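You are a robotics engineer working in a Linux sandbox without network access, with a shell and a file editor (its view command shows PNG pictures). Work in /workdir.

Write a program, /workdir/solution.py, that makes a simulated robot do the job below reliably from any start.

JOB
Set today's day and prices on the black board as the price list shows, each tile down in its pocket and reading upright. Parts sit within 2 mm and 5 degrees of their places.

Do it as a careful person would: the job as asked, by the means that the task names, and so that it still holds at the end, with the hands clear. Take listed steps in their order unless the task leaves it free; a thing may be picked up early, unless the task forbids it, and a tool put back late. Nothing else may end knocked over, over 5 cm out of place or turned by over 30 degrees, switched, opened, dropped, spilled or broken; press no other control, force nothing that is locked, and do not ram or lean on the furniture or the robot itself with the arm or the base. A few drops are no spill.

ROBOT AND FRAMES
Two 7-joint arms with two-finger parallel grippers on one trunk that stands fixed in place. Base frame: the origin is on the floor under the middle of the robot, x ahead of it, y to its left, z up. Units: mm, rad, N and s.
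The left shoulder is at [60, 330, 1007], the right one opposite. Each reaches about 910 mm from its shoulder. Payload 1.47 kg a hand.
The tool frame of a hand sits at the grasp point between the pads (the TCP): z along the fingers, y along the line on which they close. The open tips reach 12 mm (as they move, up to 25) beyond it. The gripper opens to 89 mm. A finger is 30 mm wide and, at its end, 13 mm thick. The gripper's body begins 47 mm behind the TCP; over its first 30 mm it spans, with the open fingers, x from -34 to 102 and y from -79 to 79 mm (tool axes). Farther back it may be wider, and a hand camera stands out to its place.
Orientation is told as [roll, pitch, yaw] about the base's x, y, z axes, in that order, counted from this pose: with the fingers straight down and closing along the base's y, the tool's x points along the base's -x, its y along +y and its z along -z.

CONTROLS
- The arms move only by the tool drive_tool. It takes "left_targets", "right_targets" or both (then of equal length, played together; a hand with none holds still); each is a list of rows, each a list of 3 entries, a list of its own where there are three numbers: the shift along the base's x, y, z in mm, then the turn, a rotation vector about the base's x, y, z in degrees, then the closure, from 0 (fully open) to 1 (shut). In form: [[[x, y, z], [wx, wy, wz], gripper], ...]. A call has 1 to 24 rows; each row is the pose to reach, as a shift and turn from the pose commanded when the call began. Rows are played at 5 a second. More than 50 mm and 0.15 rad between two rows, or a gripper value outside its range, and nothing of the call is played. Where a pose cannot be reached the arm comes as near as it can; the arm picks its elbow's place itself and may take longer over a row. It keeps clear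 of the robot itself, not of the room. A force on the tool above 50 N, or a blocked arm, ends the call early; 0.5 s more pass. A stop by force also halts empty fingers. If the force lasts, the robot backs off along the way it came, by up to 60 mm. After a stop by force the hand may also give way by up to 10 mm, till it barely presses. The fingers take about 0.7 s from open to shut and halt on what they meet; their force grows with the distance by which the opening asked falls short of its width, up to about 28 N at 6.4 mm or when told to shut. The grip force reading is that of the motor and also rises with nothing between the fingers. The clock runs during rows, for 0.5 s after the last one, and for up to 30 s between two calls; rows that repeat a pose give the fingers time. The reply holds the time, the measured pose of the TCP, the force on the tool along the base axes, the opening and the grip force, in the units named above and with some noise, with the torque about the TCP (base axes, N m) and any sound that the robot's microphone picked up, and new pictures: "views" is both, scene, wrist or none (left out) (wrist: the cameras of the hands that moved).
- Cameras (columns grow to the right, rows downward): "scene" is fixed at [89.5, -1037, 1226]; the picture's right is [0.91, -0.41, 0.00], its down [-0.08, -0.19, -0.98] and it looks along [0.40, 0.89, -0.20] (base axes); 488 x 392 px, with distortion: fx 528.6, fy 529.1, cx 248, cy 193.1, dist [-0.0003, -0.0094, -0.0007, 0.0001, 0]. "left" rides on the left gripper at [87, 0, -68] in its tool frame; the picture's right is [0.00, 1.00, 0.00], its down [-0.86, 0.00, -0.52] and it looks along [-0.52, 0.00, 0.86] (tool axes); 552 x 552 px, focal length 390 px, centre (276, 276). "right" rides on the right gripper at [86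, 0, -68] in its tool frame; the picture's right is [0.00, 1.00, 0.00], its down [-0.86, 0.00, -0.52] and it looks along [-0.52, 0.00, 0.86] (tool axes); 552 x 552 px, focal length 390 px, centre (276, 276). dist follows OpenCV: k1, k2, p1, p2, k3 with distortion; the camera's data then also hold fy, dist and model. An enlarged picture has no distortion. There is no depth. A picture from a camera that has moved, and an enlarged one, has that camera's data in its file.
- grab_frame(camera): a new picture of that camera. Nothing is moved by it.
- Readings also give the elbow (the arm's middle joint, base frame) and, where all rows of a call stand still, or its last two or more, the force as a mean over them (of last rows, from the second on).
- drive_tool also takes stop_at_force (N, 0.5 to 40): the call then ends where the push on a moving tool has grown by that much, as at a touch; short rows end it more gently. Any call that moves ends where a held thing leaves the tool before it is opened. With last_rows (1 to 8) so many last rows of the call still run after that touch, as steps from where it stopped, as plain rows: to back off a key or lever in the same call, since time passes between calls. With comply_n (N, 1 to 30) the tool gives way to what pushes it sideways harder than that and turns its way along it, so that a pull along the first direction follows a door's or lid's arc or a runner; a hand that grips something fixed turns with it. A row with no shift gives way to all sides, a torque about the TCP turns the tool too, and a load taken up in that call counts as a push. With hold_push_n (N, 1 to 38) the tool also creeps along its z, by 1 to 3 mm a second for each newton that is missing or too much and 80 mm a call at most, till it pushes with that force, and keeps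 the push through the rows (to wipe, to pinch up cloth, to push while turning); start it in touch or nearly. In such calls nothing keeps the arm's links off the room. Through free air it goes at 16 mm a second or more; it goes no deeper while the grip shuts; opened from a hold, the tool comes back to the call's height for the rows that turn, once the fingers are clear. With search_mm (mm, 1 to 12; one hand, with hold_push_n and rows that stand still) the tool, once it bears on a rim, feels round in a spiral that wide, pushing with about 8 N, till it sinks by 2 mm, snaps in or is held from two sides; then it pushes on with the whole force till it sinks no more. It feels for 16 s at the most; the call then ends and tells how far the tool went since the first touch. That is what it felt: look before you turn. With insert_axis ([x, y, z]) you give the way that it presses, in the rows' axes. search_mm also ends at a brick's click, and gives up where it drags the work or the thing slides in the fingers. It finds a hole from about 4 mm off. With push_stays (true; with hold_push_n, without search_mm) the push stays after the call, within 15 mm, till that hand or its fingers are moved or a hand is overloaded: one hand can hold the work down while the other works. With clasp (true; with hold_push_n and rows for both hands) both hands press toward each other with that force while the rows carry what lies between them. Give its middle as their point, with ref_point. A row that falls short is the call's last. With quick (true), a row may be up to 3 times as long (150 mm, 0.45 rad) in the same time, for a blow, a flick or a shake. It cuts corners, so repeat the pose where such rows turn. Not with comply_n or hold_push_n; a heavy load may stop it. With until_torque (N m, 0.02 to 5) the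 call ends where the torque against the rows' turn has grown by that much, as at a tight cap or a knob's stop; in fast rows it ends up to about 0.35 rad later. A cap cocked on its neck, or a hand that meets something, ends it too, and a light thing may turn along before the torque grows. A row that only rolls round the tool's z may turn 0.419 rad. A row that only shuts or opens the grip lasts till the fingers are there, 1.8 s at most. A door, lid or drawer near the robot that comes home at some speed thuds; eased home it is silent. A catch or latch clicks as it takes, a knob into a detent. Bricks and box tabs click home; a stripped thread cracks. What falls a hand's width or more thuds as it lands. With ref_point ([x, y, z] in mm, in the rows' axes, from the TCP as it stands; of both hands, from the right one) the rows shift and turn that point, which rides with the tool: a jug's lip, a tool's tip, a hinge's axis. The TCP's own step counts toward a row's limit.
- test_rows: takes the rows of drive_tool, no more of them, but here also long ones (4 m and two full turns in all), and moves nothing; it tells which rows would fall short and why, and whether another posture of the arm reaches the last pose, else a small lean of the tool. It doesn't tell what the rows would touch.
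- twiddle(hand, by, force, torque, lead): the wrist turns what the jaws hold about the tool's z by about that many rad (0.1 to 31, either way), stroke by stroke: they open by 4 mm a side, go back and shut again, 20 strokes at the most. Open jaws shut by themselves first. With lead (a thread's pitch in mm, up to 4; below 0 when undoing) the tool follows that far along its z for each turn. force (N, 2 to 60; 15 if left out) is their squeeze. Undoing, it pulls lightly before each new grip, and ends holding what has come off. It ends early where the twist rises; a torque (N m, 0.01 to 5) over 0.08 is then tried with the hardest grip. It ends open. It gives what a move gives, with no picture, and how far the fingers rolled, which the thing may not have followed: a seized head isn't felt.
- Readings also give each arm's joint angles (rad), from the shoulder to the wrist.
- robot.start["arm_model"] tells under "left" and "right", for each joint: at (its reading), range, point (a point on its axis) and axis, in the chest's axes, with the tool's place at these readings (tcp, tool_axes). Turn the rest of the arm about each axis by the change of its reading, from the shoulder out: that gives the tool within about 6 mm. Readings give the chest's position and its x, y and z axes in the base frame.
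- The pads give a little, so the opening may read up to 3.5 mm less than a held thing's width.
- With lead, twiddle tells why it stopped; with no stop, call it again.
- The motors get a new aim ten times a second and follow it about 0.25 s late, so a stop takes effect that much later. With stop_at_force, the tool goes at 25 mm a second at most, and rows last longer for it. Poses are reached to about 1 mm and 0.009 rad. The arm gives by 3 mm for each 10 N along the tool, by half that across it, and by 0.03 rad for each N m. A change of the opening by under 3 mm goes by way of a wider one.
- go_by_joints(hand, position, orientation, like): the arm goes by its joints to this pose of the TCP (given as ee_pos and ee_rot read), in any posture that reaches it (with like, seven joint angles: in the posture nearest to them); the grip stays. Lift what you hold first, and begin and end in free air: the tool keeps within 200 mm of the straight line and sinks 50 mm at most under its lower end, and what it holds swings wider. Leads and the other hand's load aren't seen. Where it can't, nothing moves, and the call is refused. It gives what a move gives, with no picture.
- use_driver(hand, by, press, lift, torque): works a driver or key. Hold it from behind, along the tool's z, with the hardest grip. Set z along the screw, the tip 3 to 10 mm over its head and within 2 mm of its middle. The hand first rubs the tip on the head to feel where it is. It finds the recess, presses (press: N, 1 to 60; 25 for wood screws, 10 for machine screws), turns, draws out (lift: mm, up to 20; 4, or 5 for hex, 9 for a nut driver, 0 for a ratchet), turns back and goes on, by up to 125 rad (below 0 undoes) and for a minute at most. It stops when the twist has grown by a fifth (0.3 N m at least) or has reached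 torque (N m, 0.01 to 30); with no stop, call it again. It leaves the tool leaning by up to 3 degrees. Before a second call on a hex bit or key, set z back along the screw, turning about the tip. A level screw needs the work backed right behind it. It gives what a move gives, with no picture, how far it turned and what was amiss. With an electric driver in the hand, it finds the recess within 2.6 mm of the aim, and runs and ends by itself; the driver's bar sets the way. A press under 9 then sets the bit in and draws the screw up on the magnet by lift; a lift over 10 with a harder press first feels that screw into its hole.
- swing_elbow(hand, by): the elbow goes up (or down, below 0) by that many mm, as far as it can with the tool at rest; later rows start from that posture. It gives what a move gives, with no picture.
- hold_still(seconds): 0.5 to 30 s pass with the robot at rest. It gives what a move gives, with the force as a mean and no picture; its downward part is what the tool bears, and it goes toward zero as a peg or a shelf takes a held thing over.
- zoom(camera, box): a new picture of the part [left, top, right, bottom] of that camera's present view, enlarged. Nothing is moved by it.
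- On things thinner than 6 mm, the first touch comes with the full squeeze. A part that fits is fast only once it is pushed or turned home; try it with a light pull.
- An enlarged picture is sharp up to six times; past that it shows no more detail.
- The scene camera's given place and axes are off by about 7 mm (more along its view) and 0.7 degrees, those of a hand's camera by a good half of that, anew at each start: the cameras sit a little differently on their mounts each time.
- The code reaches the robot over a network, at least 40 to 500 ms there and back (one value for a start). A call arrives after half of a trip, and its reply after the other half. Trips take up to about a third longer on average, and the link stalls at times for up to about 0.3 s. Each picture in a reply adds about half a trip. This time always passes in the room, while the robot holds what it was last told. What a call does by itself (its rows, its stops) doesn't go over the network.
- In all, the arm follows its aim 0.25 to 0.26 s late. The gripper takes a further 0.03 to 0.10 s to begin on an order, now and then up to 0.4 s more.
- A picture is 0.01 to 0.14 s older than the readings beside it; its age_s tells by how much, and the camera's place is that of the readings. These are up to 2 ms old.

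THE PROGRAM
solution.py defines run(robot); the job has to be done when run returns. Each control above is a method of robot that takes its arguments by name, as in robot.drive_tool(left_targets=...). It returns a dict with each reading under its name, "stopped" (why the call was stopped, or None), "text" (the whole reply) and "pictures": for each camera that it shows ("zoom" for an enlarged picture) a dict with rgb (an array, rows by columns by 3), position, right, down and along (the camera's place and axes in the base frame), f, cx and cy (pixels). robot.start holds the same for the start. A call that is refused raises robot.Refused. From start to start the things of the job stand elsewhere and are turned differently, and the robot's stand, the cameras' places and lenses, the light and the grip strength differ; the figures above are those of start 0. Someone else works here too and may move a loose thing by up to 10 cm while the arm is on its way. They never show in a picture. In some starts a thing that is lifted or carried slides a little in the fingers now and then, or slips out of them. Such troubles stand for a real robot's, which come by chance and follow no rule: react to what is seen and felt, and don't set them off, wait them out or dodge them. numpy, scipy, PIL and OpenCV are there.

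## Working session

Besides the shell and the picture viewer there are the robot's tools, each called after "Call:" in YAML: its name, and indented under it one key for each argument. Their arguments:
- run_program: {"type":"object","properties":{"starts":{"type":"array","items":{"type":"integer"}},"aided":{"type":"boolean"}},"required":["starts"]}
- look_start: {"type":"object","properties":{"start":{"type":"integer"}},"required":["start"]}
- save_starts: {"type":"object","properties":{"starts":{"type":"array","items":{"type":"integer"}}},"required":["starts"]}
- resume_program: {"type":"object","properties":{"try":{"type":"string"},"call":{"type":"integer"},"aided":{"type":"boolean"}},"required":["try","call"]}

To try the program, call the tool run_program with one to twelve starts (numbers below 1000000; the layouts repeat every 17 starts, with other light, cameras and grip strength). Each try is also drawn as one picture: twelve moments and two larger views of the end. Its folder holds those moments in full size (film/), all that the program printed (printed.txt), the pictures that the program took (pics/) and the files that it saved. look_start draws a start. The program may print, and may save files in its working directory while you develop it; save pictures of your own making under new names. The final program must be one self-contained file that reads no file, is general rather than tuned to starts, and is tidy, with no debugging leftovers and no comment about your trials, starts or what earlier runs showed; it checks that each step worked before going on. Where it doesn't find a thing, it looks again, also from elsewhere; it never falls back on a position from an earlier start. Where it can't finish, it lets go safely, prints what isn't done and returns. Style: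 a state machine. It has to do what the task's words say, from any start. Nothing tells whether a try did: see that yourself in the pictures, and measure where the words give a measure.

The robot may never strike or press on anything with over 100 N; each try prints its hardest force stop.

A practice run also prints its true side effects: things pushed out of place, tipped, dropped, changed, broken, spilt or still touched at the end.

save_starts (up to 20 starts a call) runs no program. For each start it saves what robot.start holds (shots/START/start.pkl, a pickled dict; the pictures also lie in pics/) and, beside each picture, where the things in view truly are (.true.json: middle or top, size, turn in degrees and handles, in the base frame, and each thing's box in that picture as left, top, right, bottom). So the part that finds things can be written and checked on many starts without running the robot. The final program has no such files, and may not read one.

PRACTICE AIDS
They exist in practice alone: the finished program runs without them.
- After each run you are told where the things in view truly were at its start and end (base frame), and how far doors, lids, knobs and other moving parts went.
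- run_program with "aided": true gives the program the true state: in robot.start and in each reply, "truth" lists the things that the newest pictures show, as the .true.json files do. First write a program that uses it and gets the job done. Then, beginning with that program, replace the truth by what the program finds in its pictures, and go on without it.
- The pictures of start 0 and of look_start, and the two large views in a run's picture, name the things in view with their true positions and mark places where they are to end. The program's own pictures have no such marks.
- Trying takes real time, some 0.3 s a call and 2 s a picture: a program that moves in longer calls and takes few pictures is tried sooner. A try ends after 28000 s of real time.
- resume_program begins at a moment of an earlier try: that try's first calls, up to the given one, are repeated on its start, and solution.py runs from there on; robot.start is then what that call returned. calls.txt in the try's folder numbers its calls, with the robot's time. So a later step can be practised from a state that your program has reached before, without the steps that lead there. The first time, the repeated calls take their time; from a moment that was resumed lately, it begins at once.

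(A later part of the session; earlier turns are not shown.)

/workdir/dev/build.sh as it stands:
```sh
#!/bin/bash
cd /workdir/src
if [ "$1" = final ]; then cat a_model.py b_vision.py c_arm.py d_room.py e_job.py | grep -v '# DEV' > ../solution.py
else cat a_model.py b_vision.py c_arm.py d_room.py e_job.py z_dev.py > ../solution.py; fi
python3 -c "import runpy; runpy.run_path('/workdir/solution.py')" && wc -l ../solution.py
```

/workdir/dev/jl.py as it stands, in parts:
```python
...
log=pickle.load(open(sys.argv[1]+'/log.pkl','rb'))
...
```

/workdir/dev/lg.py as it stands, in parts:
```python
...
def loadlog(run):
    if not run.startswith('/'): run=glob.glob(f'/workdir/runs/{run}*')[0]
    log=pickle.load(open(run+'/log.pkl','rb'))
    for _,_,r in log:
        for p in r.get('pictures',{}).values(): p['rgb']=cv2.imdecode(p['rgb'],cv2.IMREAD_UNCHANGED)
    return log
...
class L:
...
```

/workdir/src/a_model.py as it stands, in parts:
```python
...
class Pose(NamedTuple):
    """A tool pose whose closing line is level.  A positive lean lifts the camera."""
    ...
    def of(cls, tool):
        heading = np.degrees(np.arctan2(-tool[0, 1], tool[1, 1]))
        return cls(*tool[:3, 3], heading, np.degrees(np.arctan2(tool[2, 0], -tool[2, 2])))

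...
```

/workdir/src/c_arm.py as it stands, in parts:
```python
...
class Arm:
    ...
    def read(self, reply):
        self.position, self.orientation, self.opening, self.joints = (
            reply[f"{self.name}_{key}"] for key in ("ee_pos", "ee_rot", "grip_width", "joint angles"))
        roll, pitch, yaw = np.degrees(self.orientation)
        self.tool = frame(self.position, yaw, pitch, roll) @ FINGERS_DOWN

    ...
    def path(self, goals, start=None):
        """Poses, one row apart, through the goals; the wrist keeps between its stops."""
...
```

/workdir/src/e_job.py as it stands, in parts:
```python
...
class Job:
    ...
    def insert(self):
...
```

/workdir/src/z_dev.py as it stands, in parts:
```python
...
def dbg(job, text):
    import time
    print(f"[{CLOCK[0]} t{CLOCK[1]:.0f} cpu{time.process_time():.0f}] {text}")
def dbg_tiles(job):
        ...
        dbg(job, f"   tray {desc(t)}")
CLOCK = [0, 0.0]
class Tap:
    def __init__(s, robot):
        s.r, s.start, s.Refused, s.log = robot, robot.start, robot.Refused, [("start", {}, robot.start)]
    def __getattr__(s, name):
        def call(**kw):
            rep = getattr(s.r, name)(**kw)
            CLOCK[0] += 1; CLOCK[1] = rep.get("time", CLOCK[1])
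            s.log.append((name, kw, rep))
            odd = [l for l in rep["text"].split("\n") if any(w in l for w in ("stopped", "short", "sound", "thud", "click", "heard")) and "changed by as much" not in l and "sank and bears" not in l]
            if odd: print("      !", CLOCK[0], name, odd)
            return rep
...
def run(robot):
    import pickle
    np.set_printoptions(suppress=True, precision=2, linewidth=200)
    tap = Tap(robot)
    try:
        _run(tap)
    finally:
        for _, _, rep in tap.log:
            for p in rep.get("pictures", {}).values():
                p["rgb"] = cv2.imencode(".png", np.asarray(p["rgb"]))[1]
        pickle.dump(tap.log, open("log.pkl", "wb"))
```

```bash
cd /workdir; sed -n 1,200p runs/011_start6/printed.txt | sed -n '120,175p' | cut -c1-200; echo; sed -n '36,70p' runs/011_start8/printed.txt | cut -c1-200
```

```text
[134 t359 cpu48] in hand misfit 0.039 change [-1.12  0.69  0.46] pitch 0.8
[134 t359 cpu48] board share 0.69 n 11 shift [ 0.17 -0.4 ]
[134 t359 cpu48] INSERT
[135 t364 cpu48] lowered touched False underside -7.2 off [0.33 0.97]
[135 t364 cpu48] RELEASE
[138 t367 cpu49] released seen True (-0.3 0.5 0.0 y-0.5 t0.0) misfit 0.030
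[138 t367 cpu49] PLAN
[138 t367 cpu50] try right a90 lean 0 depth 8.5 slack 12.0 tile 2 (688.8 -115.4 861.8 y46.9 t0.0) -> pocket 9 (495.3 48.6 869.8 y-95.3 t0.0) routes 1 1
[139 t367 cpu50] APPROACH
[141 t372 cpu50] INSPECT
[144 t380 cpu50] GRASP
[147 t388 cpu50] CARRY
[150 t397 cpu51] in hand misfit 0.092 change [-0.28 -0.67  1.27] pitch 1.1
[150 t397 cpu51] board share 0.93 n 39 shift [ 0.21 -0.07]
[150 t397 cpu51] INSERT
[151 t401 cpu51] lowered touched True underside -3.1 off [0.88 0.16]
[152 t408 cpu51] searched underside -7.8 off [1.08 1.06]
[152 t408 cpu51] RELEASE
[155 t411 cpu51] released seen True (-0.2 -0.1 0.0 y-0.6 t0.0) misfit 0.031
[155 t411 cpu51] PLAN
[156 t417 cpu52] try left a180 lean -15 depth 8.5 slack 12.0 tile 4 (802.5 384.8 857.8 y176.1 t0.0) -> pocket 7 (504.0 142.2 869.8 y-95.3 t0.0) routes 1 1
[157 t417 cpu52] APPROACH
[160 t426 cpu53] close (802.8 384.4 857.8 y176.5 t0.0) misfit 0.006 was (802.5 384.8 857.8 y176.1 t0.0)
[160 t426 cpu53] PLAN
[161 t437 cpu59] try right a122 lean 50 depth 13.0 slack 12.0 tile 4 (915.4 -208.1 857.8 y77.5 t0.0) -> pocket None (515.6 239.6 876.8 y39.7 t0.0) routes 1 2
      ! 162 test_rows ['right hand would fall short: row 22, 23, 24 (row 22: the arm is stretched; short by 40.0 mm and 0.105 rad; another posture of the arm reaches the last pose)']
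[162 t437 cpu63] try right a122 lean 45 depth 13.0 slack 12.0 tile 4 (915.4 -208.1 857.8 y77.5 t0.0) -> pocket None (515.6 239.6 876.8 y114.7 t0.0) routes 1 2
[163 t437 cpu63] APPROACH
[165 t446 cpu63] close (915.5 -208.4 857.8 y78.0 t0.0) misfit 0.009 was (915.4 -208.1 857.8 y77.5 t0.0)
[165 t446 cpu63] GRASP
[168 t455 cpu63] CARRY
[171 t462 cpu63] SET_DOWN
      ! 172 drive_tool ['stopped in row 12 (right hand): the held thing left the tool; the commanded pose is now the measured one']
[172 t466 cpu63] set down touched True underside -2.6
[172 t466 cpu63] RELEASE
[175 t469 cpu63] released seen True (10.6 -13.4 0.0 y32.0 t0.0) misfit 0.008
[175 t469 cpu63] PLAN
[176 t476 cpu65] try left a270 lean 0 depth 8.5 slack 12.0 tile 4 (523.4 254.8 876.8 y146.6 t0.0) -> pocket 4 (559.8 137.0 869.8 y-95.3 t0.0) routes 1 1
[177 t476 cpu65] APPROACH
[180 t487 cpu65] close (524.1 254.7 876.8 y146.6 t0.0) misfit 0.007 was (523.4 254.8 876.8 y146.6 t0.0)
[180 t487 cpu65] GRASP
[183 t496 cpu65] CARRY
[185 t501 cpu65] in hand misfit 0.010 change [-1.09  1.08 -0.7 ] pitch 0.2
[185 t501 cpu65] board share 0.67 n 6 shift [-0.05  0.08]
[185 t501 cpu65] INSERT
[186 t505 cpu65] lowered touched True underside -6.4 off [ 0.45 -0.02]
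[186 t505 cpu65] RELEASE
[189 t508 cpu66] released seen True (0.9 -0.5 0.0 y-0.1 t0.0) misfit 0.020
[189 t508 cpu66] PLAN
[189 t508 cpu69] untwist [1.229, 0.407, -0.993, 1.808, 0.374, 1.129, 0.017] low 85 high 176
[190 t514 cpu69]      to [0.524, 0.248, -0.169, 1.82, 0.045, 1.079, 0.246]
[190 t514 cpu69] try left a0 lean 40 depth 13.0 slack 12.0 tile 4 (802.8 384.4 857.8 y176.5 t0.0) -> pocket None (515.6 239.6 876.8 y-95.3 t0.0) routes 1 1
[191 t514 cpu69] APPROACH
[193 t517 cpu69] close (803.0 384.3 857.8 y176.1 t0.0) misfit 0.006 was (802.8 384.4 857.8 y176.5 t0.0)
[193 t517 cpu69] GRASP
[196 t526 cpu69] CARRY

[47 t107 cpu18]    tile None (638.9 -291.2 862.1 y-80.3 t0.0) misfit 0.167 grain 0.98
[47 t107 cpu18]    tile 2 (702.7 -275.2 862.1 y-115.5 t0.0) misfit 0.013 grain 0.94
[47 t107 cpu18]    tile 3 (637.6 -218.2 862.1 y136.9 t0.0) misfit 0.007 grain 0.95
[47 t107 cpu18]    tile 4 (815.7 -355.6 858.1 y-77.0 t0.0) misfit 0.008 grain 0.97
[47 t107 cpu18]    tray (643.4 373.6 852.1 y90.0 t0.0)
[47 t107 cpu18]    tray (643.5 -247.2 852.1 y90.0 t0.0)
[47 t107 cpu18] PLAN
[47 t107 cpu21] try right a0 lean 0 depth 8.5 slack 12.0 tile 3 (637.6 -218.2 862.1 y136.9 t0.0) -> pocket 3 (651.6 -46.5 870.1 y-89.6 t0.0) routes 1 1
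[48 t107 cpu21] APPROACH
[50 t116 cpu21] INSPECT
[53 t125 cpu22] GRASP
[56 t133 cpu22] CARRY
[58 t138 cpu22] in hand misfit 0.130 change [ 1.25 -0.92 -0.91] pitch 0.3
[58 t138 cpu22] board share 0.93 n 111 shift [ 0.48 -0.23]
[58 t138 cpu22] INSERT
[59 t141 cpu22] lowered touched True underside -0.8 off [0.35 0.51]
[60 t148 cpu22] searched underside -5.9 off [1.85 2.01]
[60 t148 cpu22] RELEASE
[63 t151 cpu22] released seen True (-0.6 0.5 0.0 y-0.2 t0.0) misfit 0.003
[63 t151 cpu22] PLAN
[63 t151 cpu26] try right a0 lean 0 depth 8.5 slack 12.0 tile 5 (577.9 -420.9 858.1 y23.3 t0.0) -> pocket 5 (595.2 0.1 870.1 y-89.6 t0.0) routes 1 1
[64 t151 cpu26] APPROACH
[67 t164 cpu26] close (577.9 -420.7 858.1 y23.4 t0.0) misfit 0.006 was (577.9 -420.9 858.1 y23.3 t0.0)
[67 t164 cpu26] GRASP
[70 t172 cpu26] CARRY
[73 t181 cpu26] in hand misfit 0.081 change [ 0.53 -0.62 -1.05] pitch 0.4
[73 t181 cpu26] board share 0.98 n 123 shift [-0.08  0.17]
[73 t181 cpu26] INSERT
[74 t186 cpu26] lowered touched False underside -5.9 off [0.48 0.96]
[74 t186 cpu26] RELEASE
[77 t189 cpu26] released seen True (-0.2 -0.7 0.0 y-0.0 t0.0) misfit 0.003
[77 t189 cpu26] PLAN
[77 t189 cpu30] try right a0 lean 0 depth 8.5 slack 12.0 tile 2 (672.9 -441.4 858.1 y-70.7 t0.0) -> pocket 9 (539.6 -47.3 870.1 y-89.6 t0.0) routes 1 1
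[78 t189 cpu30] APPROACH
[80 t196 cpu30] close (672.7 -441.6 858.1 y-70.6 t0.0) misfit 0.005 was (672.9 -441.4 858.1 y-70.7 t0.0)
```

```bash
cd /workdir; sed -n '48,75p;120,145p' runs/011_start9/printed.txt | cut -c1-200; sed -n '95,125p' runs/009_start0/printed.txt | cut -c1-200
```

```text
[54 t149 cpu21] INSERT
[55 t155 cpu21] lowered touched False underside -7.0 off [ 0.6  -0.57]
[55 t155 cpu21] RELEASE
[58 t158 cpu21] released seen True (0.1 -0.1 0.0 y0.1 t0.0) misfit 0.008
[58 t158 cpu21] PLAN
[58 t158 cpu24] try left a270 lean 0 depth 8.5 slack 12.0 tile 1 (479.0 596.5 858.1 y-97.8 t0.0) -> pocket 1 (645.6 230.9 870.1 y-89.0 t0.0) routes 1 1
[59 t158 cpu24] APPROACH
[61 t167 cpu24] INSPECT
[64 t178 cpu24] GRASP
[67 t186 cpu25] CARRY
[69 t190 cpu25] in hand misfit 0.017 change [-0.51  0.16 -0.48] pitch 0.3
[69 t190 cpu25] board share 0.82 n 75 shift [ 0.09 -0.39]
[69 t190 cpu25] INSERT
[70 t195 cpu25] lowered touched False underside -6.4 off [ 0.47 -0.09]
[70 t195 cpu25] RELEASE
[73 t199 cpu25] released seen True (0.4 0.4 0.0 y-0.4 t0.0) misfit 0.005
[73 t199 cpu25] PLAN
[73 t199 cpu30] try left a0 lean 0 depth 8.5 slack 12.0 tile 3 (603.7 -27.3 862.1 y-105.5 t0.0) -> pocket 3 (647.2 136.9 870.1 y-89.0 t0.0) routes 1 1
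[74 t199 cpu30] APPROACH
[76 t209 cpu30] close (604.3 -27.1 862.1 y-105.5 t0.0) misfit 0.002 was (603.7 -27.3 862.1 y-105.5 t0.0)
[76 t209 cpu30] GRASP
[79 t218 cpu30] CARRY
[81 t220 cpu30] in hand misfit 0.070 change [ 0.85 -0.82 -0.93] pitch 0.4
[81 t220 cpu30] board share 0.85 n 83 shift [0.02 0.21]
[81 t220 cpu30] INSERT
[82 t226 cpu30] lowered touched True underside -5.9 off [0.58 0.15]
[82 t226 cpu30] RELEASE
[85 t229 cpu31] released seen True (0.6 -0.0 0.0 y-0.2 t0.0) misfit 0.003
[130 t344 cpu43] INSERT
[131 t349 cpu43] lowered touched False underside -7.5 off [-0.47 -0.26]
[131 t349 cpu43] RELEASE
[134 t353 cpu43] released seen True (0.4 0.3 0.0 y-0.0 t0.0) misfit 0.005
[134 t353 cpu43] PLAN
[135 t358 cpu44] try right a90 lean 0 depth 8.5 slack 12.0 tile 2 (713.7 -180.0 862.1 y27.3 t0.0) -> pocket 9 (535.2 135.0 870.1 y-89.0 t0.0) routes 1 1
[136 t358 cpu44] APPROACH
[138 t362 cpu44] INSPECT
[141 t370 cpu44] GRASP
[144 t378 cpu44] CARRY
[147 t388 cpu44] in hand misfit 0.023 change [ 1.6  -0.48  0.36] pitch 0.1
[147 t388 cpu44] board share 0.92 n 24 shift [ 0.07 -0.29]
[147 t388 cpu44] INSERT
[148 t393 cpu44] lowered touched True underside -7.3 off [ 0.11 -0.02]
[148 t393 cpu44] RELEASE
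[151 t396 cpu45] released seen True (0.5 0.4 0.0 y-0.2 t0.0) misfit 0.008
[151 t396 cpu45] PLAN
[151 t396 cpu45] untwist [0.337, 0.916, 0.878, 1.007, -0.658, 1.47, -2.11] low 85 high 242
[152 t400 cpu45]      to [0.723, 0.756, 0.091, 1.04, -0.063, 1.349, -2.36]
[152 t400 cpu45] try right a270 lean 20 depth 8.5 slack 12.0 tile 5 (510.1 -286.2 858.1 y-24.0 t0.0) -> pocket 5 (590.4 182.9 870.1 y-89.0 t0.0) routes 1 1
[153 t400 cpu45] APPROACH
[155 t405 cpu46] close (510.3 -286.3 858.1 y-23.9 t0.0) misfit 0.008 was (510.1 -286.2 858.1 y-24.0 t0.0)
[155 t405 cpu46] GRASP
[158 t415 cpu46] CARRY
[160 t419 cpu46] in hand misfit 0.126 change [-0.17  0.3  -0.34] pitch 0.8
[160 t419 cpu46] board share 1.00 n 8 shift [ 0.   -0.42]
[104 t246 cpu37] lowered touched False underside -7.0 off [-0.07  0.03]
[104 t246 cpu37] RELEASE
[107 t250 cpu37] released seen True (-0.3 0.5 0.0 y-0.5 t0.0) misfit 0.004
[107 t250 cpu37] PLAN
[107 t250 cpu38] try left a270 lean 15 depth 8.5 slack 12.0 tile 0 (643.3 470.6 862.4 y-84.2 t0.0) -> pocket 0 (735.7 39.4 870.4 y-87.4 t0.0) routes 1 1
[108 t250 cpu38] APPROACH
[110 t256 cpu38] close (643.3 470.6 862.4 y-84.2 t0.0) misfit 0.008 was (643.3 470.6 862.4 y-84.2 t0.0)
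[110 t256 cpu38] GRASP
The fingers closed to 0.0 mm, not on the tile's sides.
[114 t266 cpu38] INSPECT
[120 t280 cpu39]    tile None (569.6 -196.2 862.4 y-79.2 t0.0) misfit 0.496 grain 0.98
[120 t280 cpu39]    tile None (639.3 -240.3 862.4 y-80.1 t0.0) misfit 0.165 grain 0.98
[120 t280 cpu39]    tile 5 (701.2 -291.6 862.4 y-82.1 t0.0) misfit 0.005 grain 0.95
[120 t280 cpu39]    tile 2 (707.6 -161.5 862.4 y-160.4 t0.0) misfit 0.006 grain 0.94
[120 t280 cpu39]    tile 4 (879.9 -184.3 858.4 y-9.6 t0.0) misfit 0.006 grain 0.85
[120 t280 cpu39]    tile None (564.4 351.4 862.4 y-6.3 t0.0) misfit 0.222 grain 0.77
[120 t280 cpu39]    tile None (716.6 383.4 862.4 y-75.5 t0.0) misfit 0.364 grain 0.61
[120 t280 cpu39]    tile 4 (823.7 361.3 850.9 y79.7 t2.5) misfit 0.010 grain 0.95
[120 t280 cpu39]    tile 1 (674.9 116.3 870.4 y-88.2 t0.0) misfit 0.005 grain 0.40
[120 t280 cpu39]    tile 6 (623.3 19.8 870.4 y-87.7 t0.0) misfit 0.004 grain 0.47
[120 t280 cpu39]    tile 3 (565.8 64.5 870.4 y-88.2 t0.0) misfit 0.003 grain 0.39
[120 t280 cpu39]    tile 3 (680.0 23.2 870.4 y-88.1 t0.0) misfit 0.004 grain 0.40
[120 t280 cpu39]    tile 2 (678.0 70.3 870.4 y-87.9 t0.0) misfit 0.004 grain 0.41
[120 t280 cpu39]    tile 0 (666.7 392.6 862.4 y-89.1 t0.0) misfit 0.010 grain 0.62
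[120 t280 cpu39]    tile None (561.8 325.4 862.4 y173.6 t0.0) misfit 0.251 grain 0.70
[120 t280 cpu39]    tray (644.8 -194.9 852.4 y90.0 t0.0)
[120 t280 cpu39]    tray (645.2 425.2 852.4 y90.0 t0.0)
[120 t280 cpu39] PLAN
[120 t280 cpu41] try left a270 lean 15 depth 8.5 slack 12.0 tile 0 (666.7 392.6 862.4 y-89.1 t0.0) -> pocket 0 (735.7 39.4 870.4 y-87.4 t0.0) routes 1 1
[121 t280 cpu41] APPROACH
[123 t285 cpu41] close (666.9 392.2 862.4 y-88.7 t0.0) misfit 0.036 was (666.7 392.6 862.4 y-89.1 t0.0)
```

```bash
cd /workdir; cat dev/vis.py dev/mont.py; cat > dev/pp.py <<'EOF'
"""montage of pictures: pp.py out run:call run:call ..."""
import sys; sys.path.insert(0,'/workdir/dev')
from lg import *
ims=[];cache={}
for a in sys.argv[2:]:
    run,i=a.split(':'); log=cache.setdefault(run,None) or loadlog(run); cache[run]=log
    p=list(log[int(i)][2]['pictures'].values())[0]['rgb'].copy()
    p=cv2.resize(p,(552,552)); cv2.putText(p,a,(5,18),0,0.6,(255,255,0),2); ims.append(p)
c=min(3,len(ims)) if len(ims)!=4 else 2
while len(ims)%c: ims.append(ims[0]*0)
cv2.imwrite(sys.argv[1],np.vstack([np.hstack(ims[k:k+c]) for k in range(0,len(ims),c)])[...,::-1])
EOF
python3 dev/pp.py /tmp/a.png 011_start6:141 011_start8:50 011_start9:61 011_start9:138 011_start8:180 011_start6:171
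```

```text
import numpy as np, cv2, json, pickle
def load(run,name):
    d=json.load(open(f'{run}/pics/{name}.json')); d={k:(np.array(v) if isinstance(v,list) else v) for k,v in d.items()}
    d['rgb']=cv2.imread(f'{run}/pics/{name}.png')[:,:,::-1].copy(); return d
def proj(p,P):
    d=np.asarray(P,float)-p['position']; z=d@p['along']
    return np.stack([p['cx']+p['f']*(d@p['right'])/z,p['cy']+p['f']*(d@p['down'])/z],-1)
def rect(p,org,ex,ey,w,h,res,off=-0.5):
    u=(np.arange(int(w*res))+.5)/res-w/2; v=h/2-(np.arange(int(h*res))+.5)/res
    P=np.array(org,float)+u[None,:,None]*np.array(ex)+v[:,None,None]*np.array(ey)
    q=(proj(p,P)+off).astype(np.float32)
    return cv2.remap(p['rgb'],q[...,0],q[...,1],cv2.INTER_CUBIC)
def ax(yaw):
    a=np.radians(yaw); return np.array([np.cos(a),np.sin(a),0]),np.array([-np.sin(a),np.cos(a),0])
def save(n,im): cv2.imwrite(n,im[:,:,::-1] if im.ndim==3 else im)
import sys,cv2,numpy as np
out,cols,size=sys.argv[1],int(sys.argv[2]),int(sys.argv[3]); ims=[]
for f in sys.argv[4:]:
    im=cv2.imread(f); h,w=im.shape[:2]; s=size/max(h,w); im=cv2.resize(im,None,fx=s,fy=s,interpolation=cv2.INTER_AREA)
    c=np.zeros((size,size,3),np.uint8); c[:im.shape[0],:im.shape[1]]=im[:size,:size]; cv2.putText(c,f.split('/')[-1][:-4],(4,16),0,.5,(0,255,255),1); ims.append(c)
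while len(ims)%cols: ims.append(ims[0]*0)
cv2.imwrite(out,np.vstack([np.hstack(ims[i:i+cols]) for i in range(0,len(ims),cols)]))
```

View /tmp/a.png

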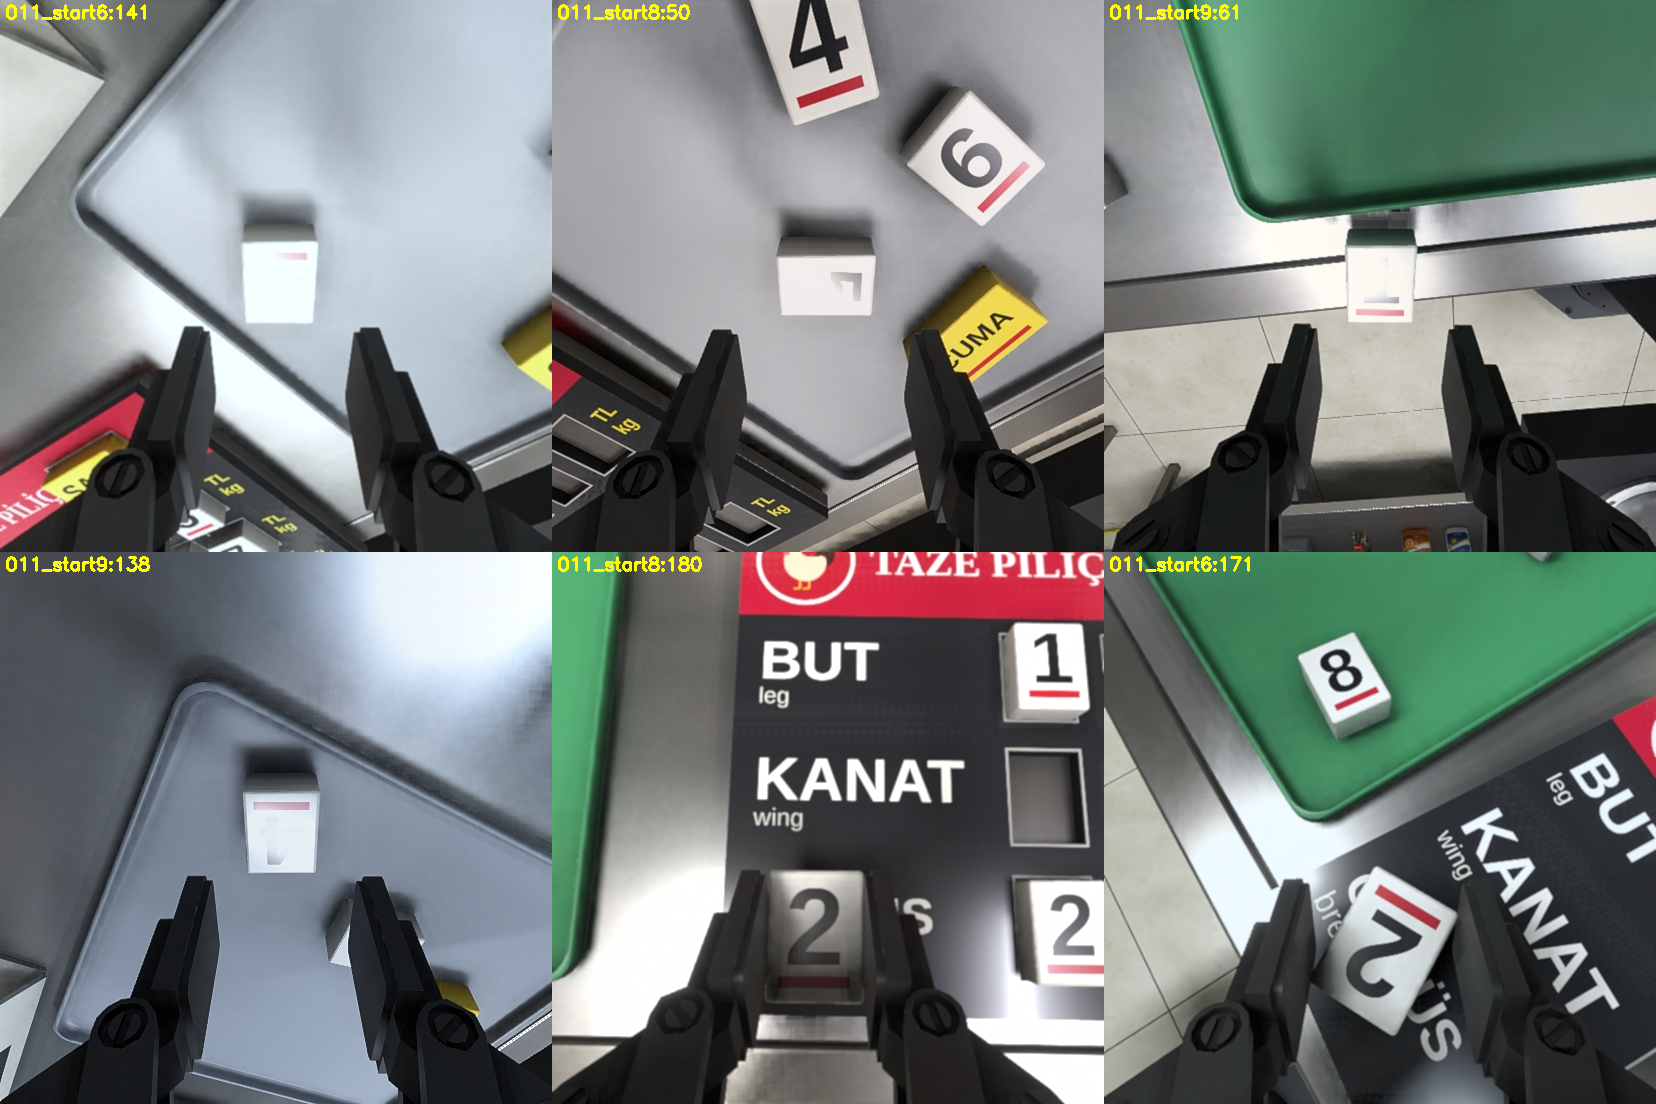

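```bash
cd /workdir; cat dev/jl.py; sed -n '128,146p;226,236p' runs/010_start2/printed.txt | cut -c1-220; python3 - <<'EOF'
import sys; sys.path.insert(0,'/workdir/dev')
from lg import *
l=L('010_start2')
m=l.log[0][2]['arm_model']['right']
for k in m: print(k, np.array(m[k]).round(3).tolist())
for i in list(range(148,160))+list(range(174,184)):
    n,kw,r=l.log[i]
    if 'right_joint angles' in r:
        a=l.arms['right']; a.read(r); print(i,n,np.array(Pose.of(a.tool)), a.joints, r.get('right_elbow'))
EOF
```

```text
import pickle,sys,numpy as np
exec(open('/workdir/src/a_model.py').read())
np.set_printoptions(suppress=True,precision=2,linewidth=200)
log=pickle.load(open(sys.argv[1]+'/log.pkl','rb'))
st=log[0][2]
print(st['arm_model']['left'])
print(st['arm_model']['right'])
hand=sys.argv[2]
for i,(n,kw,r) in enumerate(log):
    if n=='drive_tool' and hand+'_targets' in kw:
        ro,pi,ya=np.degrees(r[hand+'_ee_rot'])
        p=Pose.of(frame(r[hand+'_ee_pos'],ya,pi,ro)@FINGERS_DOWN)
        print(i,np.round(p).astype(int),np.array(r[hand+'_joint angles']),np.round(r[hand+'_elbow']), 'SHORT' if 'short' in r['text'] and 'out of reach' in r['text'] else '')
[140 t347 cpu42] board share 0.94 n 34 shift [-0.06 -0.26]
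[140 t347 cpu42] INSERT
[141 t352 cpu42] lowered touched False underside -7.1 off [0.37 0.02]
[141 t352 cpu42] RELEASE
[144 t355 cpu43] released seen True (-0.5 -0.1 0.0 y-0.3 t0.0) misfit 0.005
[144 t355 cpu43] PLAN
[145 t362 cpu45] try right a10 lean 45 depth 13.0 slack 12.0 tile 4 (880.8 -289.1 858.3 y-164.3 t0.0) -> pocket None (582.2 -72.4 877.3 y87.7 t0.0) routes 1 2
[146 t362 cpu45] APPROACH
[148 t367 cpu45] close (880.8 -289.4 858.3 y-164.7 t0.0) misfit 0.005 was (880.8 -289.1 858.3 y-164.3 t0.0)
[148 t367 cpu45] PLAN
[148 t367 cpu48] try right a10 lean 50 depth 13.0 slack 12.0 tile 4 (880.8 -289.4 858.3 y-164.7 t0.0) -> pocket None (582.2 -72.4 877.3 y87.7 t0.0) routes 1 2
[149 t367 cpu48] APPROACH
[151 t372 cpu48] close (880.9 -289.4 858.3 y-164.6 t0.0) misfit 0.006 was (880.8 -289.4 858.3 y-164.7 t0.0)
[151 t372 cpu48] GRASP
[154 t381 cpu48] CARRY
      ! 156 drive_tool ['right hand out of reach, approached as far as the arm can: row 4 (row 4: joint 6 at its end (1 is at the shoulder); short by 3.0 mm and 0.052 rad)']
CARRY: the right hand did not get to [581. -65. 915.  98.  50.]
[156 t389 cpu48] RECOVER
[156 t389 cpu48] CARRY
[176 t410 cpu49] CARRY
[178 t412 cpu49] SET_DOWN
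      ! 179 drive_tool ['right hand out of reach, approached as far as the arm can: row 3 (row 3: joint 6 at its end (1 is at the shoulder); short by 3.0 mm and 0.017 rad)']
[179 t413 cpu49] set down touched True underside 25.5
[179 t413 cpu49] RELEASE
      ! 181 drive_tool ['right hand out of reach, approached as far as the arm can: row 2 (row 2: joint 6 at its end (1 is at the shoulder); short by 9.0 mm and 0.0 rad)']
[182 t416 cpu50] released seen True (4.2 5.9 0.0 y-1.2 t0.0) misfit 0.009
[182 t416 cpu50] PLAN
[183 t421 cpu50] try left a90 lean 5 depth 8.5 slack 12.0 tile 4 (574.9 -71.4 877.3 y116.5 t0.0) -> pocket 7 (678.5 21.8 870.3 y87.7 t0.0) routes 1 1
[184 t421 cpu50] APPROACH
[187 t429 cpu51] close (575.7 -71.3 877.3 y116.4 t0.0) misfit 0.008 was (574.9 -71.4 877.3 y116.5 t0.0)
at [1.126, -0.616, -0.43, 2.004, -0.245, 1.706, -2.407]
range [[-3.054, 3.054], [-2.025, 2.059], [-3.054, 3.054], [-0.052, 3.159], [-3.054, 3.054], [-1.658, 3.107], [-3.054, 3.054]]
point [[60.0, -330.0, 0.0], [60.0, -330.0, 0.0], [-12.9, -482.9, 239.1], [23.6, -457.2, 266.7], [280.6, -250.5, 387.3], [280.6, -250.5, 387.3], [337.0, -199.5, 290.3]]
axis [[0.0, 0.0, 1.0], [-0.903, 0.43, 0.0], [-0.249, -0.522, 0.816], [-0.674, 0.698, 0.241], [0.735, 0.664, 0.135], [-0.67, 0.742, 0.0], [0.0, 0.0, -1.0]]Traceback (most recent call last):
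  File "<stdin>", line 5, in <module>
numpy._core._exceptions._UFuncOutputCastingError: Cannot cast ufunc 'multiply' output from dtype('float64') to dtype('bool') with casting rule 'same_kind'
```

```bash
cd /workdir; python3 - <<'EOF'
import sys; sys.path.insert(0,'/workdir/dev')
from lg import *
l=L('010_start2')
m=l.log[0][2]['arm_model']['right']
print(m.keys(), m['tcp'])
for i in list(range(145,160))+list(range(174,184)):
    n,kw,r=l.log[i]
    if 'right_joint angles' in r:
        a=l.arms['right']; a.read(r); print(i,n,np.array(Pose.of(a.tool)), a.joints, r.get('right_elbow'))
print(l.log[149][2]['text'])
print(l.log[179][2]['text']); print(l.log[179][2]['stopped'])
l=L('011_start6')
print(l.log[172][2]['text']); print(l.log[172][2]['stopped'])
print(l.log[151][2]['text']); print(l.log[151][2]['stopped'])
print(l.log[152][2]['text']); print(l.log[152][2]['stopped'])
EOF
```

```text
dict_keys(['at', 'range', 'point', 'axis', 'slides', 'tcp', 'tool_axes']) [336.9, -199.5, 140.5]
145 drive_tool [ 410.5  -498.8  1077.2   110.01   -0.11] [-0.166, -0.312, -0.237, 2.033, -0.072, 1.414, 0.841] [16.4, -335.6, 1300.7]
147 drive_tool [ 877.5  -289.6   923.4  -153.95   45.03] [-0.239, 0.942, 0.407, 1.147, 0.162, 0.405, -0.689] [324.2, -374.5, 1138.3]
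150 drive_tool [ 875.3  -290.8   923.   -154.68   49.91] [-0.302, 0.93, 0.494, 1.253, 0.201, 0.255, -0.77] [313.3, -382.8, 1142.5]
152 drive_tool [ 874.4  -292.7   871.5  -154.63   49.79] [-0.318, 1.021, 0.525, 1.262, 0.195, 0.176, -0.826] [327.5, -394.0, 1119.8]
153 drive_tool [ 874.4  -292.7   871.9  -154.63   49.79] [-0.318, 1.021, 0.524, 1.262, 0.195, 0.175, -0.824] [328.2, -393.4, 1122.8]
154 drive_tool [ 873.7  -291.7   915.   -154.7    50.19] [-0.318, 0.941, 0.513, 1.271, 0.201, 0.23, -0.784] [316.7, -390.4, 1141.1]
155 drive_tool [ 567.8  -110.6   914.9   146.17   49.79] [0.269, 0.833, 0.789, 1.607, 1.632, -1.407, -0.951] [282.8, -231.3, 1176.5]
156 drive_tool [573.8  -88.4  914.5  123.27  50.19] [0.693, 1.285, 0.372, 0.494, 1.946, -1.674, -1.25] [274.3, -128.5, 1040.5]
157 drive_tool [573.8  -86.2  915.9  123.66  50.08] [0.695, 1.274, 0.367, 0.508, 1.953, -1.667, -1.246] [275.4, -127.7, 1046.6]
158 drive_tool [572.3  -78.   916.2  124.89  49.91] [0.73, 1.325, 0.342, 0.393, 1.965, -1.672, -1.306] [267.5, -118.8, 1030.8]
159 drive_tool [571.2  -75.6  916.1  125.2   50.02] [0.737, 1.321, 0.326, 0.398, 1.979, -1.67, -1.307] [266.9, -120.3, 1031.9]
174 drive_tool [571.8  -60.9  919.5  128.6   49.91] [0.75, 1.311, 0.365, 0.408, 1.937, -1.651, -1.325] [264.9, -115.2, 1033.1]
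175 drive_tool [571.   -64.1  918.6  128.46  50.19] [0.728, 1.243, 0.356, 0.559, 1.957, -1.627, -1.26] [265.5, -123.4, 1054.9]
176 drive_tool [571.6  -64.3  918.   128.46  50.08] [0.728, 1.246, 0.358, 0.552, 1.955, -1.627, -1.262] [266.5, -120.8, 1054.4]
177 drive_tool [575.3  -66.1  917.1  128.44  49.73] [0.724, 1.269, 0.368, 0.503, 1.946, -1.628, -1.286] [267.0, -122.2, 1048.4]
179 drive_tool [574.7  -66.4  916.4  128.42  49.68] [0.721, 1.255, 0.363, 0.534, 1.953, -1.623, -1.272] [270.7, -122.1, 1050.6]
180 drive_tool [573.9  -66.   916.9  128.3   49.68] [0.721, 1.251, 0.363, 0.541, 1.955, -1.623, -1.269] [266.7, -122.3, 1050.7]
181 drive_tool [573.5  -67.1  932.   128.45  49.68] [0.726, 1.251, 0.37, 0.487, 1.946, -1.649, -1.316] [267.1, -121.4, 1053.5]
183 drive_tool [ 409.3  -498.4  1078.3    75.8     0.06] [-0.665, 0.222, 0.274, 1.454, 3.081, -1.468, -1.716] [159.5, -388.8, 1280.6]
every row is in reach
time: 413.3
left_ee_pos: [410.6, 499.7, 1076.1]
left_ee_rot: [0.003, -0.002, 0.977]
left_ft_force: [0.2, 0.2, 0.1]
left_torque: [-0.01, -0.03, -0.05]
left_grip_width: 34.1
left_grasp_force: 0.1
left_joint angles: [-0.604, -0.305, 0.129, 2.037, 0.037, 1.408, -2.649]
left_elbow: [30.7, 304.7, 1302.4]
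right_ee_pos: [574.7, -66.4, 916.4]
right_ee_rot: [-0.007, 0.867, 2.236]
right_ft_force: [0.8, -0.1, 0.3]
right_torque: [-0.01, -0.01, -0.02]
right_grip_width: 41.4
right_grasp_force: 27.0
right_joint angles: [0.721, 1.255, 0.363, 0.534, 1.953, -1.623, -1.272]
right_elbow: [270.7, -122.1, 1050.6]
right hand out of reach, approached as far as the arm can: row 3 (row 3: joint 6 at its end (1 is at the shoulder); short by 3.0 mm and 0.017 rad)
right joints allow a turn about the tool's z of: [4.363, -1.745]
chest position: [-0.1, -0.2, 1006.9]
chest axes: [[1.0, 0.0, 0.0], [0.0, 1.0, 0.0], [0.0, 0.0, 1.0]]
None
time: 466.0
left_ee_pos: [410.4, 500.6, 1077.6]
left_ee_rot: [0.0, 0.003, -0.071]
left_ft_force: [0.6, -0.1, 0.1]
left_torque: [-0.04, 0.01, 0.0]
left_grip_width: 52.1
left_grasp_force: 0.0
left_joint angles: [0.108, -0.34, -0.464, 2.026, -0.154, 1.428, 2.759]
left_elbow: [4.9, 359.1, 1297.2]
right_ee_pos: [511.2, 234.6, 887.6]
right_ee_rot: [-0.005, 0.784, -2.154]
right_ft_force: [0.2, -0.2, -0.1]
right_torque: [-0.04, 0.0, -0.02]
right_grip_width: 30.0
right_grasp_force: 28.1
right_joint angles: [0.946, 0.621, 0.03, 1.733, 0.846, 0.005, -0.869]
right_elbow: [182.3, -156.5, 1212.5]
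right joints allow a turn about the tool's z of: [4.189, -3.84]
chest position: [0.0, 0.1, 1007.0]
chest axes: [[1.0, 0.0, 0.0], [0.0, 1.0, 0.0], [0.0, 0.0, 1.0]]
stopped in row 12 (right hand): the held thing left the tool; the commanded pose is now the measured one
stopped in row 12 (right hand): the held thing left the tool; the commanded pose is now the measured one
time: 401.1
left_ee_pos: [411.1, 499.8, 1076.9]
left_ee_rot: [0.001, -0.002, 2.269]
left_ft_force: [0.0, -1.0, -1.3]
left_torque: [0.02, -0.01, 0.03]
left_grip_width: 44.2
left_grasp_force: 0.1
left_joint angles: [-0.302, -0.302, -0.126, 2.032, -0.038, 1.412, -1.288]
left_elbow: [21.2, 327.7, 1300.5]
right_ee_pos: [495.9, 48.6, 890.3]
right_ee_rot: [0.001, 0.01, -0.098]
right_ft_force: [3.4, -1.0, 0.1]
right_torque: [0.01, -0.11, 0.01]
right_grip_width: 30.1
right_grasp_force: 29.0
right_joint angles: [0.499, 0.445, 0.253, 1.688, -0.117, 1.03, -2.255]
right_elbow: [202.9, -236.6, 1251.2]
right joints allow a turn about the tool's z of: [5.934, -0.873]
chest position: [0.1, 0.1, 1007.0]
chest axes: [[1.0, 0.0, -0.0001], [0.0, 1.0, 0.0], [0.0001, 0.0, 1.0]]
stopped in row 14 (right hand): the force on the tool changed by as much as was asked; the commanded pose now lies on the row's line, as far along as the tool got
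stopped in row 14 (right hand): the force on the tool changed by as much as was asked; the commanded pose now lies on the row's line, as far along as the tool got
time: 408.1
left_ee_pos: [411.0, 499.8, 1076.9]
left_ee_rot: [0.001, -0.002, 2.269]
left_ft_force: [-0.1, 0.3, -0.5]
left_mean force: [-0.14, 0.01, -0.11]
left_torque: [0.0, -0.02, -0.01]
left_grip_width: 44.2
left_grasp_force: 0.1
left_joint angles: [-0.3, -0.302, -0.126, 2.032, -0.038, 1.412, -1.288]
left_elbow: [21.2, 327.7, 1300.5]
right_ee_pos: [496.1, 49.5, 885.6]
right_ee_rot: [-0.005, 0.012, -0.11]
right_ft_force: [-1.3, -1.0, 0.2]
right_mean force: [1.47, -0.1, 5.55]
right_torque: [0.0, 0.01, -0.03]
right_grip_width: 30.1
right_grasp_force: 28.1
right_joint angles: [0.499, 0.459, 0.257, 1.681, -0.124, 1.031, -2.236]
right_elbow: [208.6, -234.2, 1247.9]
right joints allow a turn about the tool's z of: [5.934, -0.873]
the right tool went since the first touch: [0.3, 0.9, 0.2]
chest position: [0.0, 0.1, 1007.0]
chest axes: [[1.0, 0.0, 0.0], [0.0, 1.0, 0.0], [0.0, 0.0, 1.0]]
stopped in row 3 (right hand): it sank and bears again, or is held from two sides; the commanded pose is now the measured one
stopped in row 3 (right hand): it sank and bears again, or is held from two sides; the commanded pose is now the measured one
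```

```bash
cd /workdir; python3 - <<'EOF'
s=open('src/z_dev.py').read()
s=s.replace('''    print(f"[{CLOCK[0]} t{CLOCK[1]:.0f} cpu{time.process_time():.0f}] {text}")''','''    LINES.append(f"[{CLOCK[0]} t{CLOCK[1]:.0f} cpu{time.process_time():.0f}] {text}")''')
s=s.replace('CLOCK = [0, 0.0]','''CLOCK = [0, 0.0]
LINES = []
import builtins
def print(*a):
    LINES.append(" ".join(map(str, a))); builtins.print(CLOCK[0], *a)''')
s=s.replace('''print("      !", CLOCK[0], name, odd)''','''LINES.append(f"      ! {CLOCK[0]} {name} {odd}")''')
s=s.replace('''        pickle.dump(tap.log''','''        open("dbg.txt", "w").write("\\n".join(LINES) + "\\n")
        pickle.dump(tap.log''')
open('src/z_dev.py','w').write(s)
EOF
dev/build.sh
```

```text
1538 ../solution.py
```

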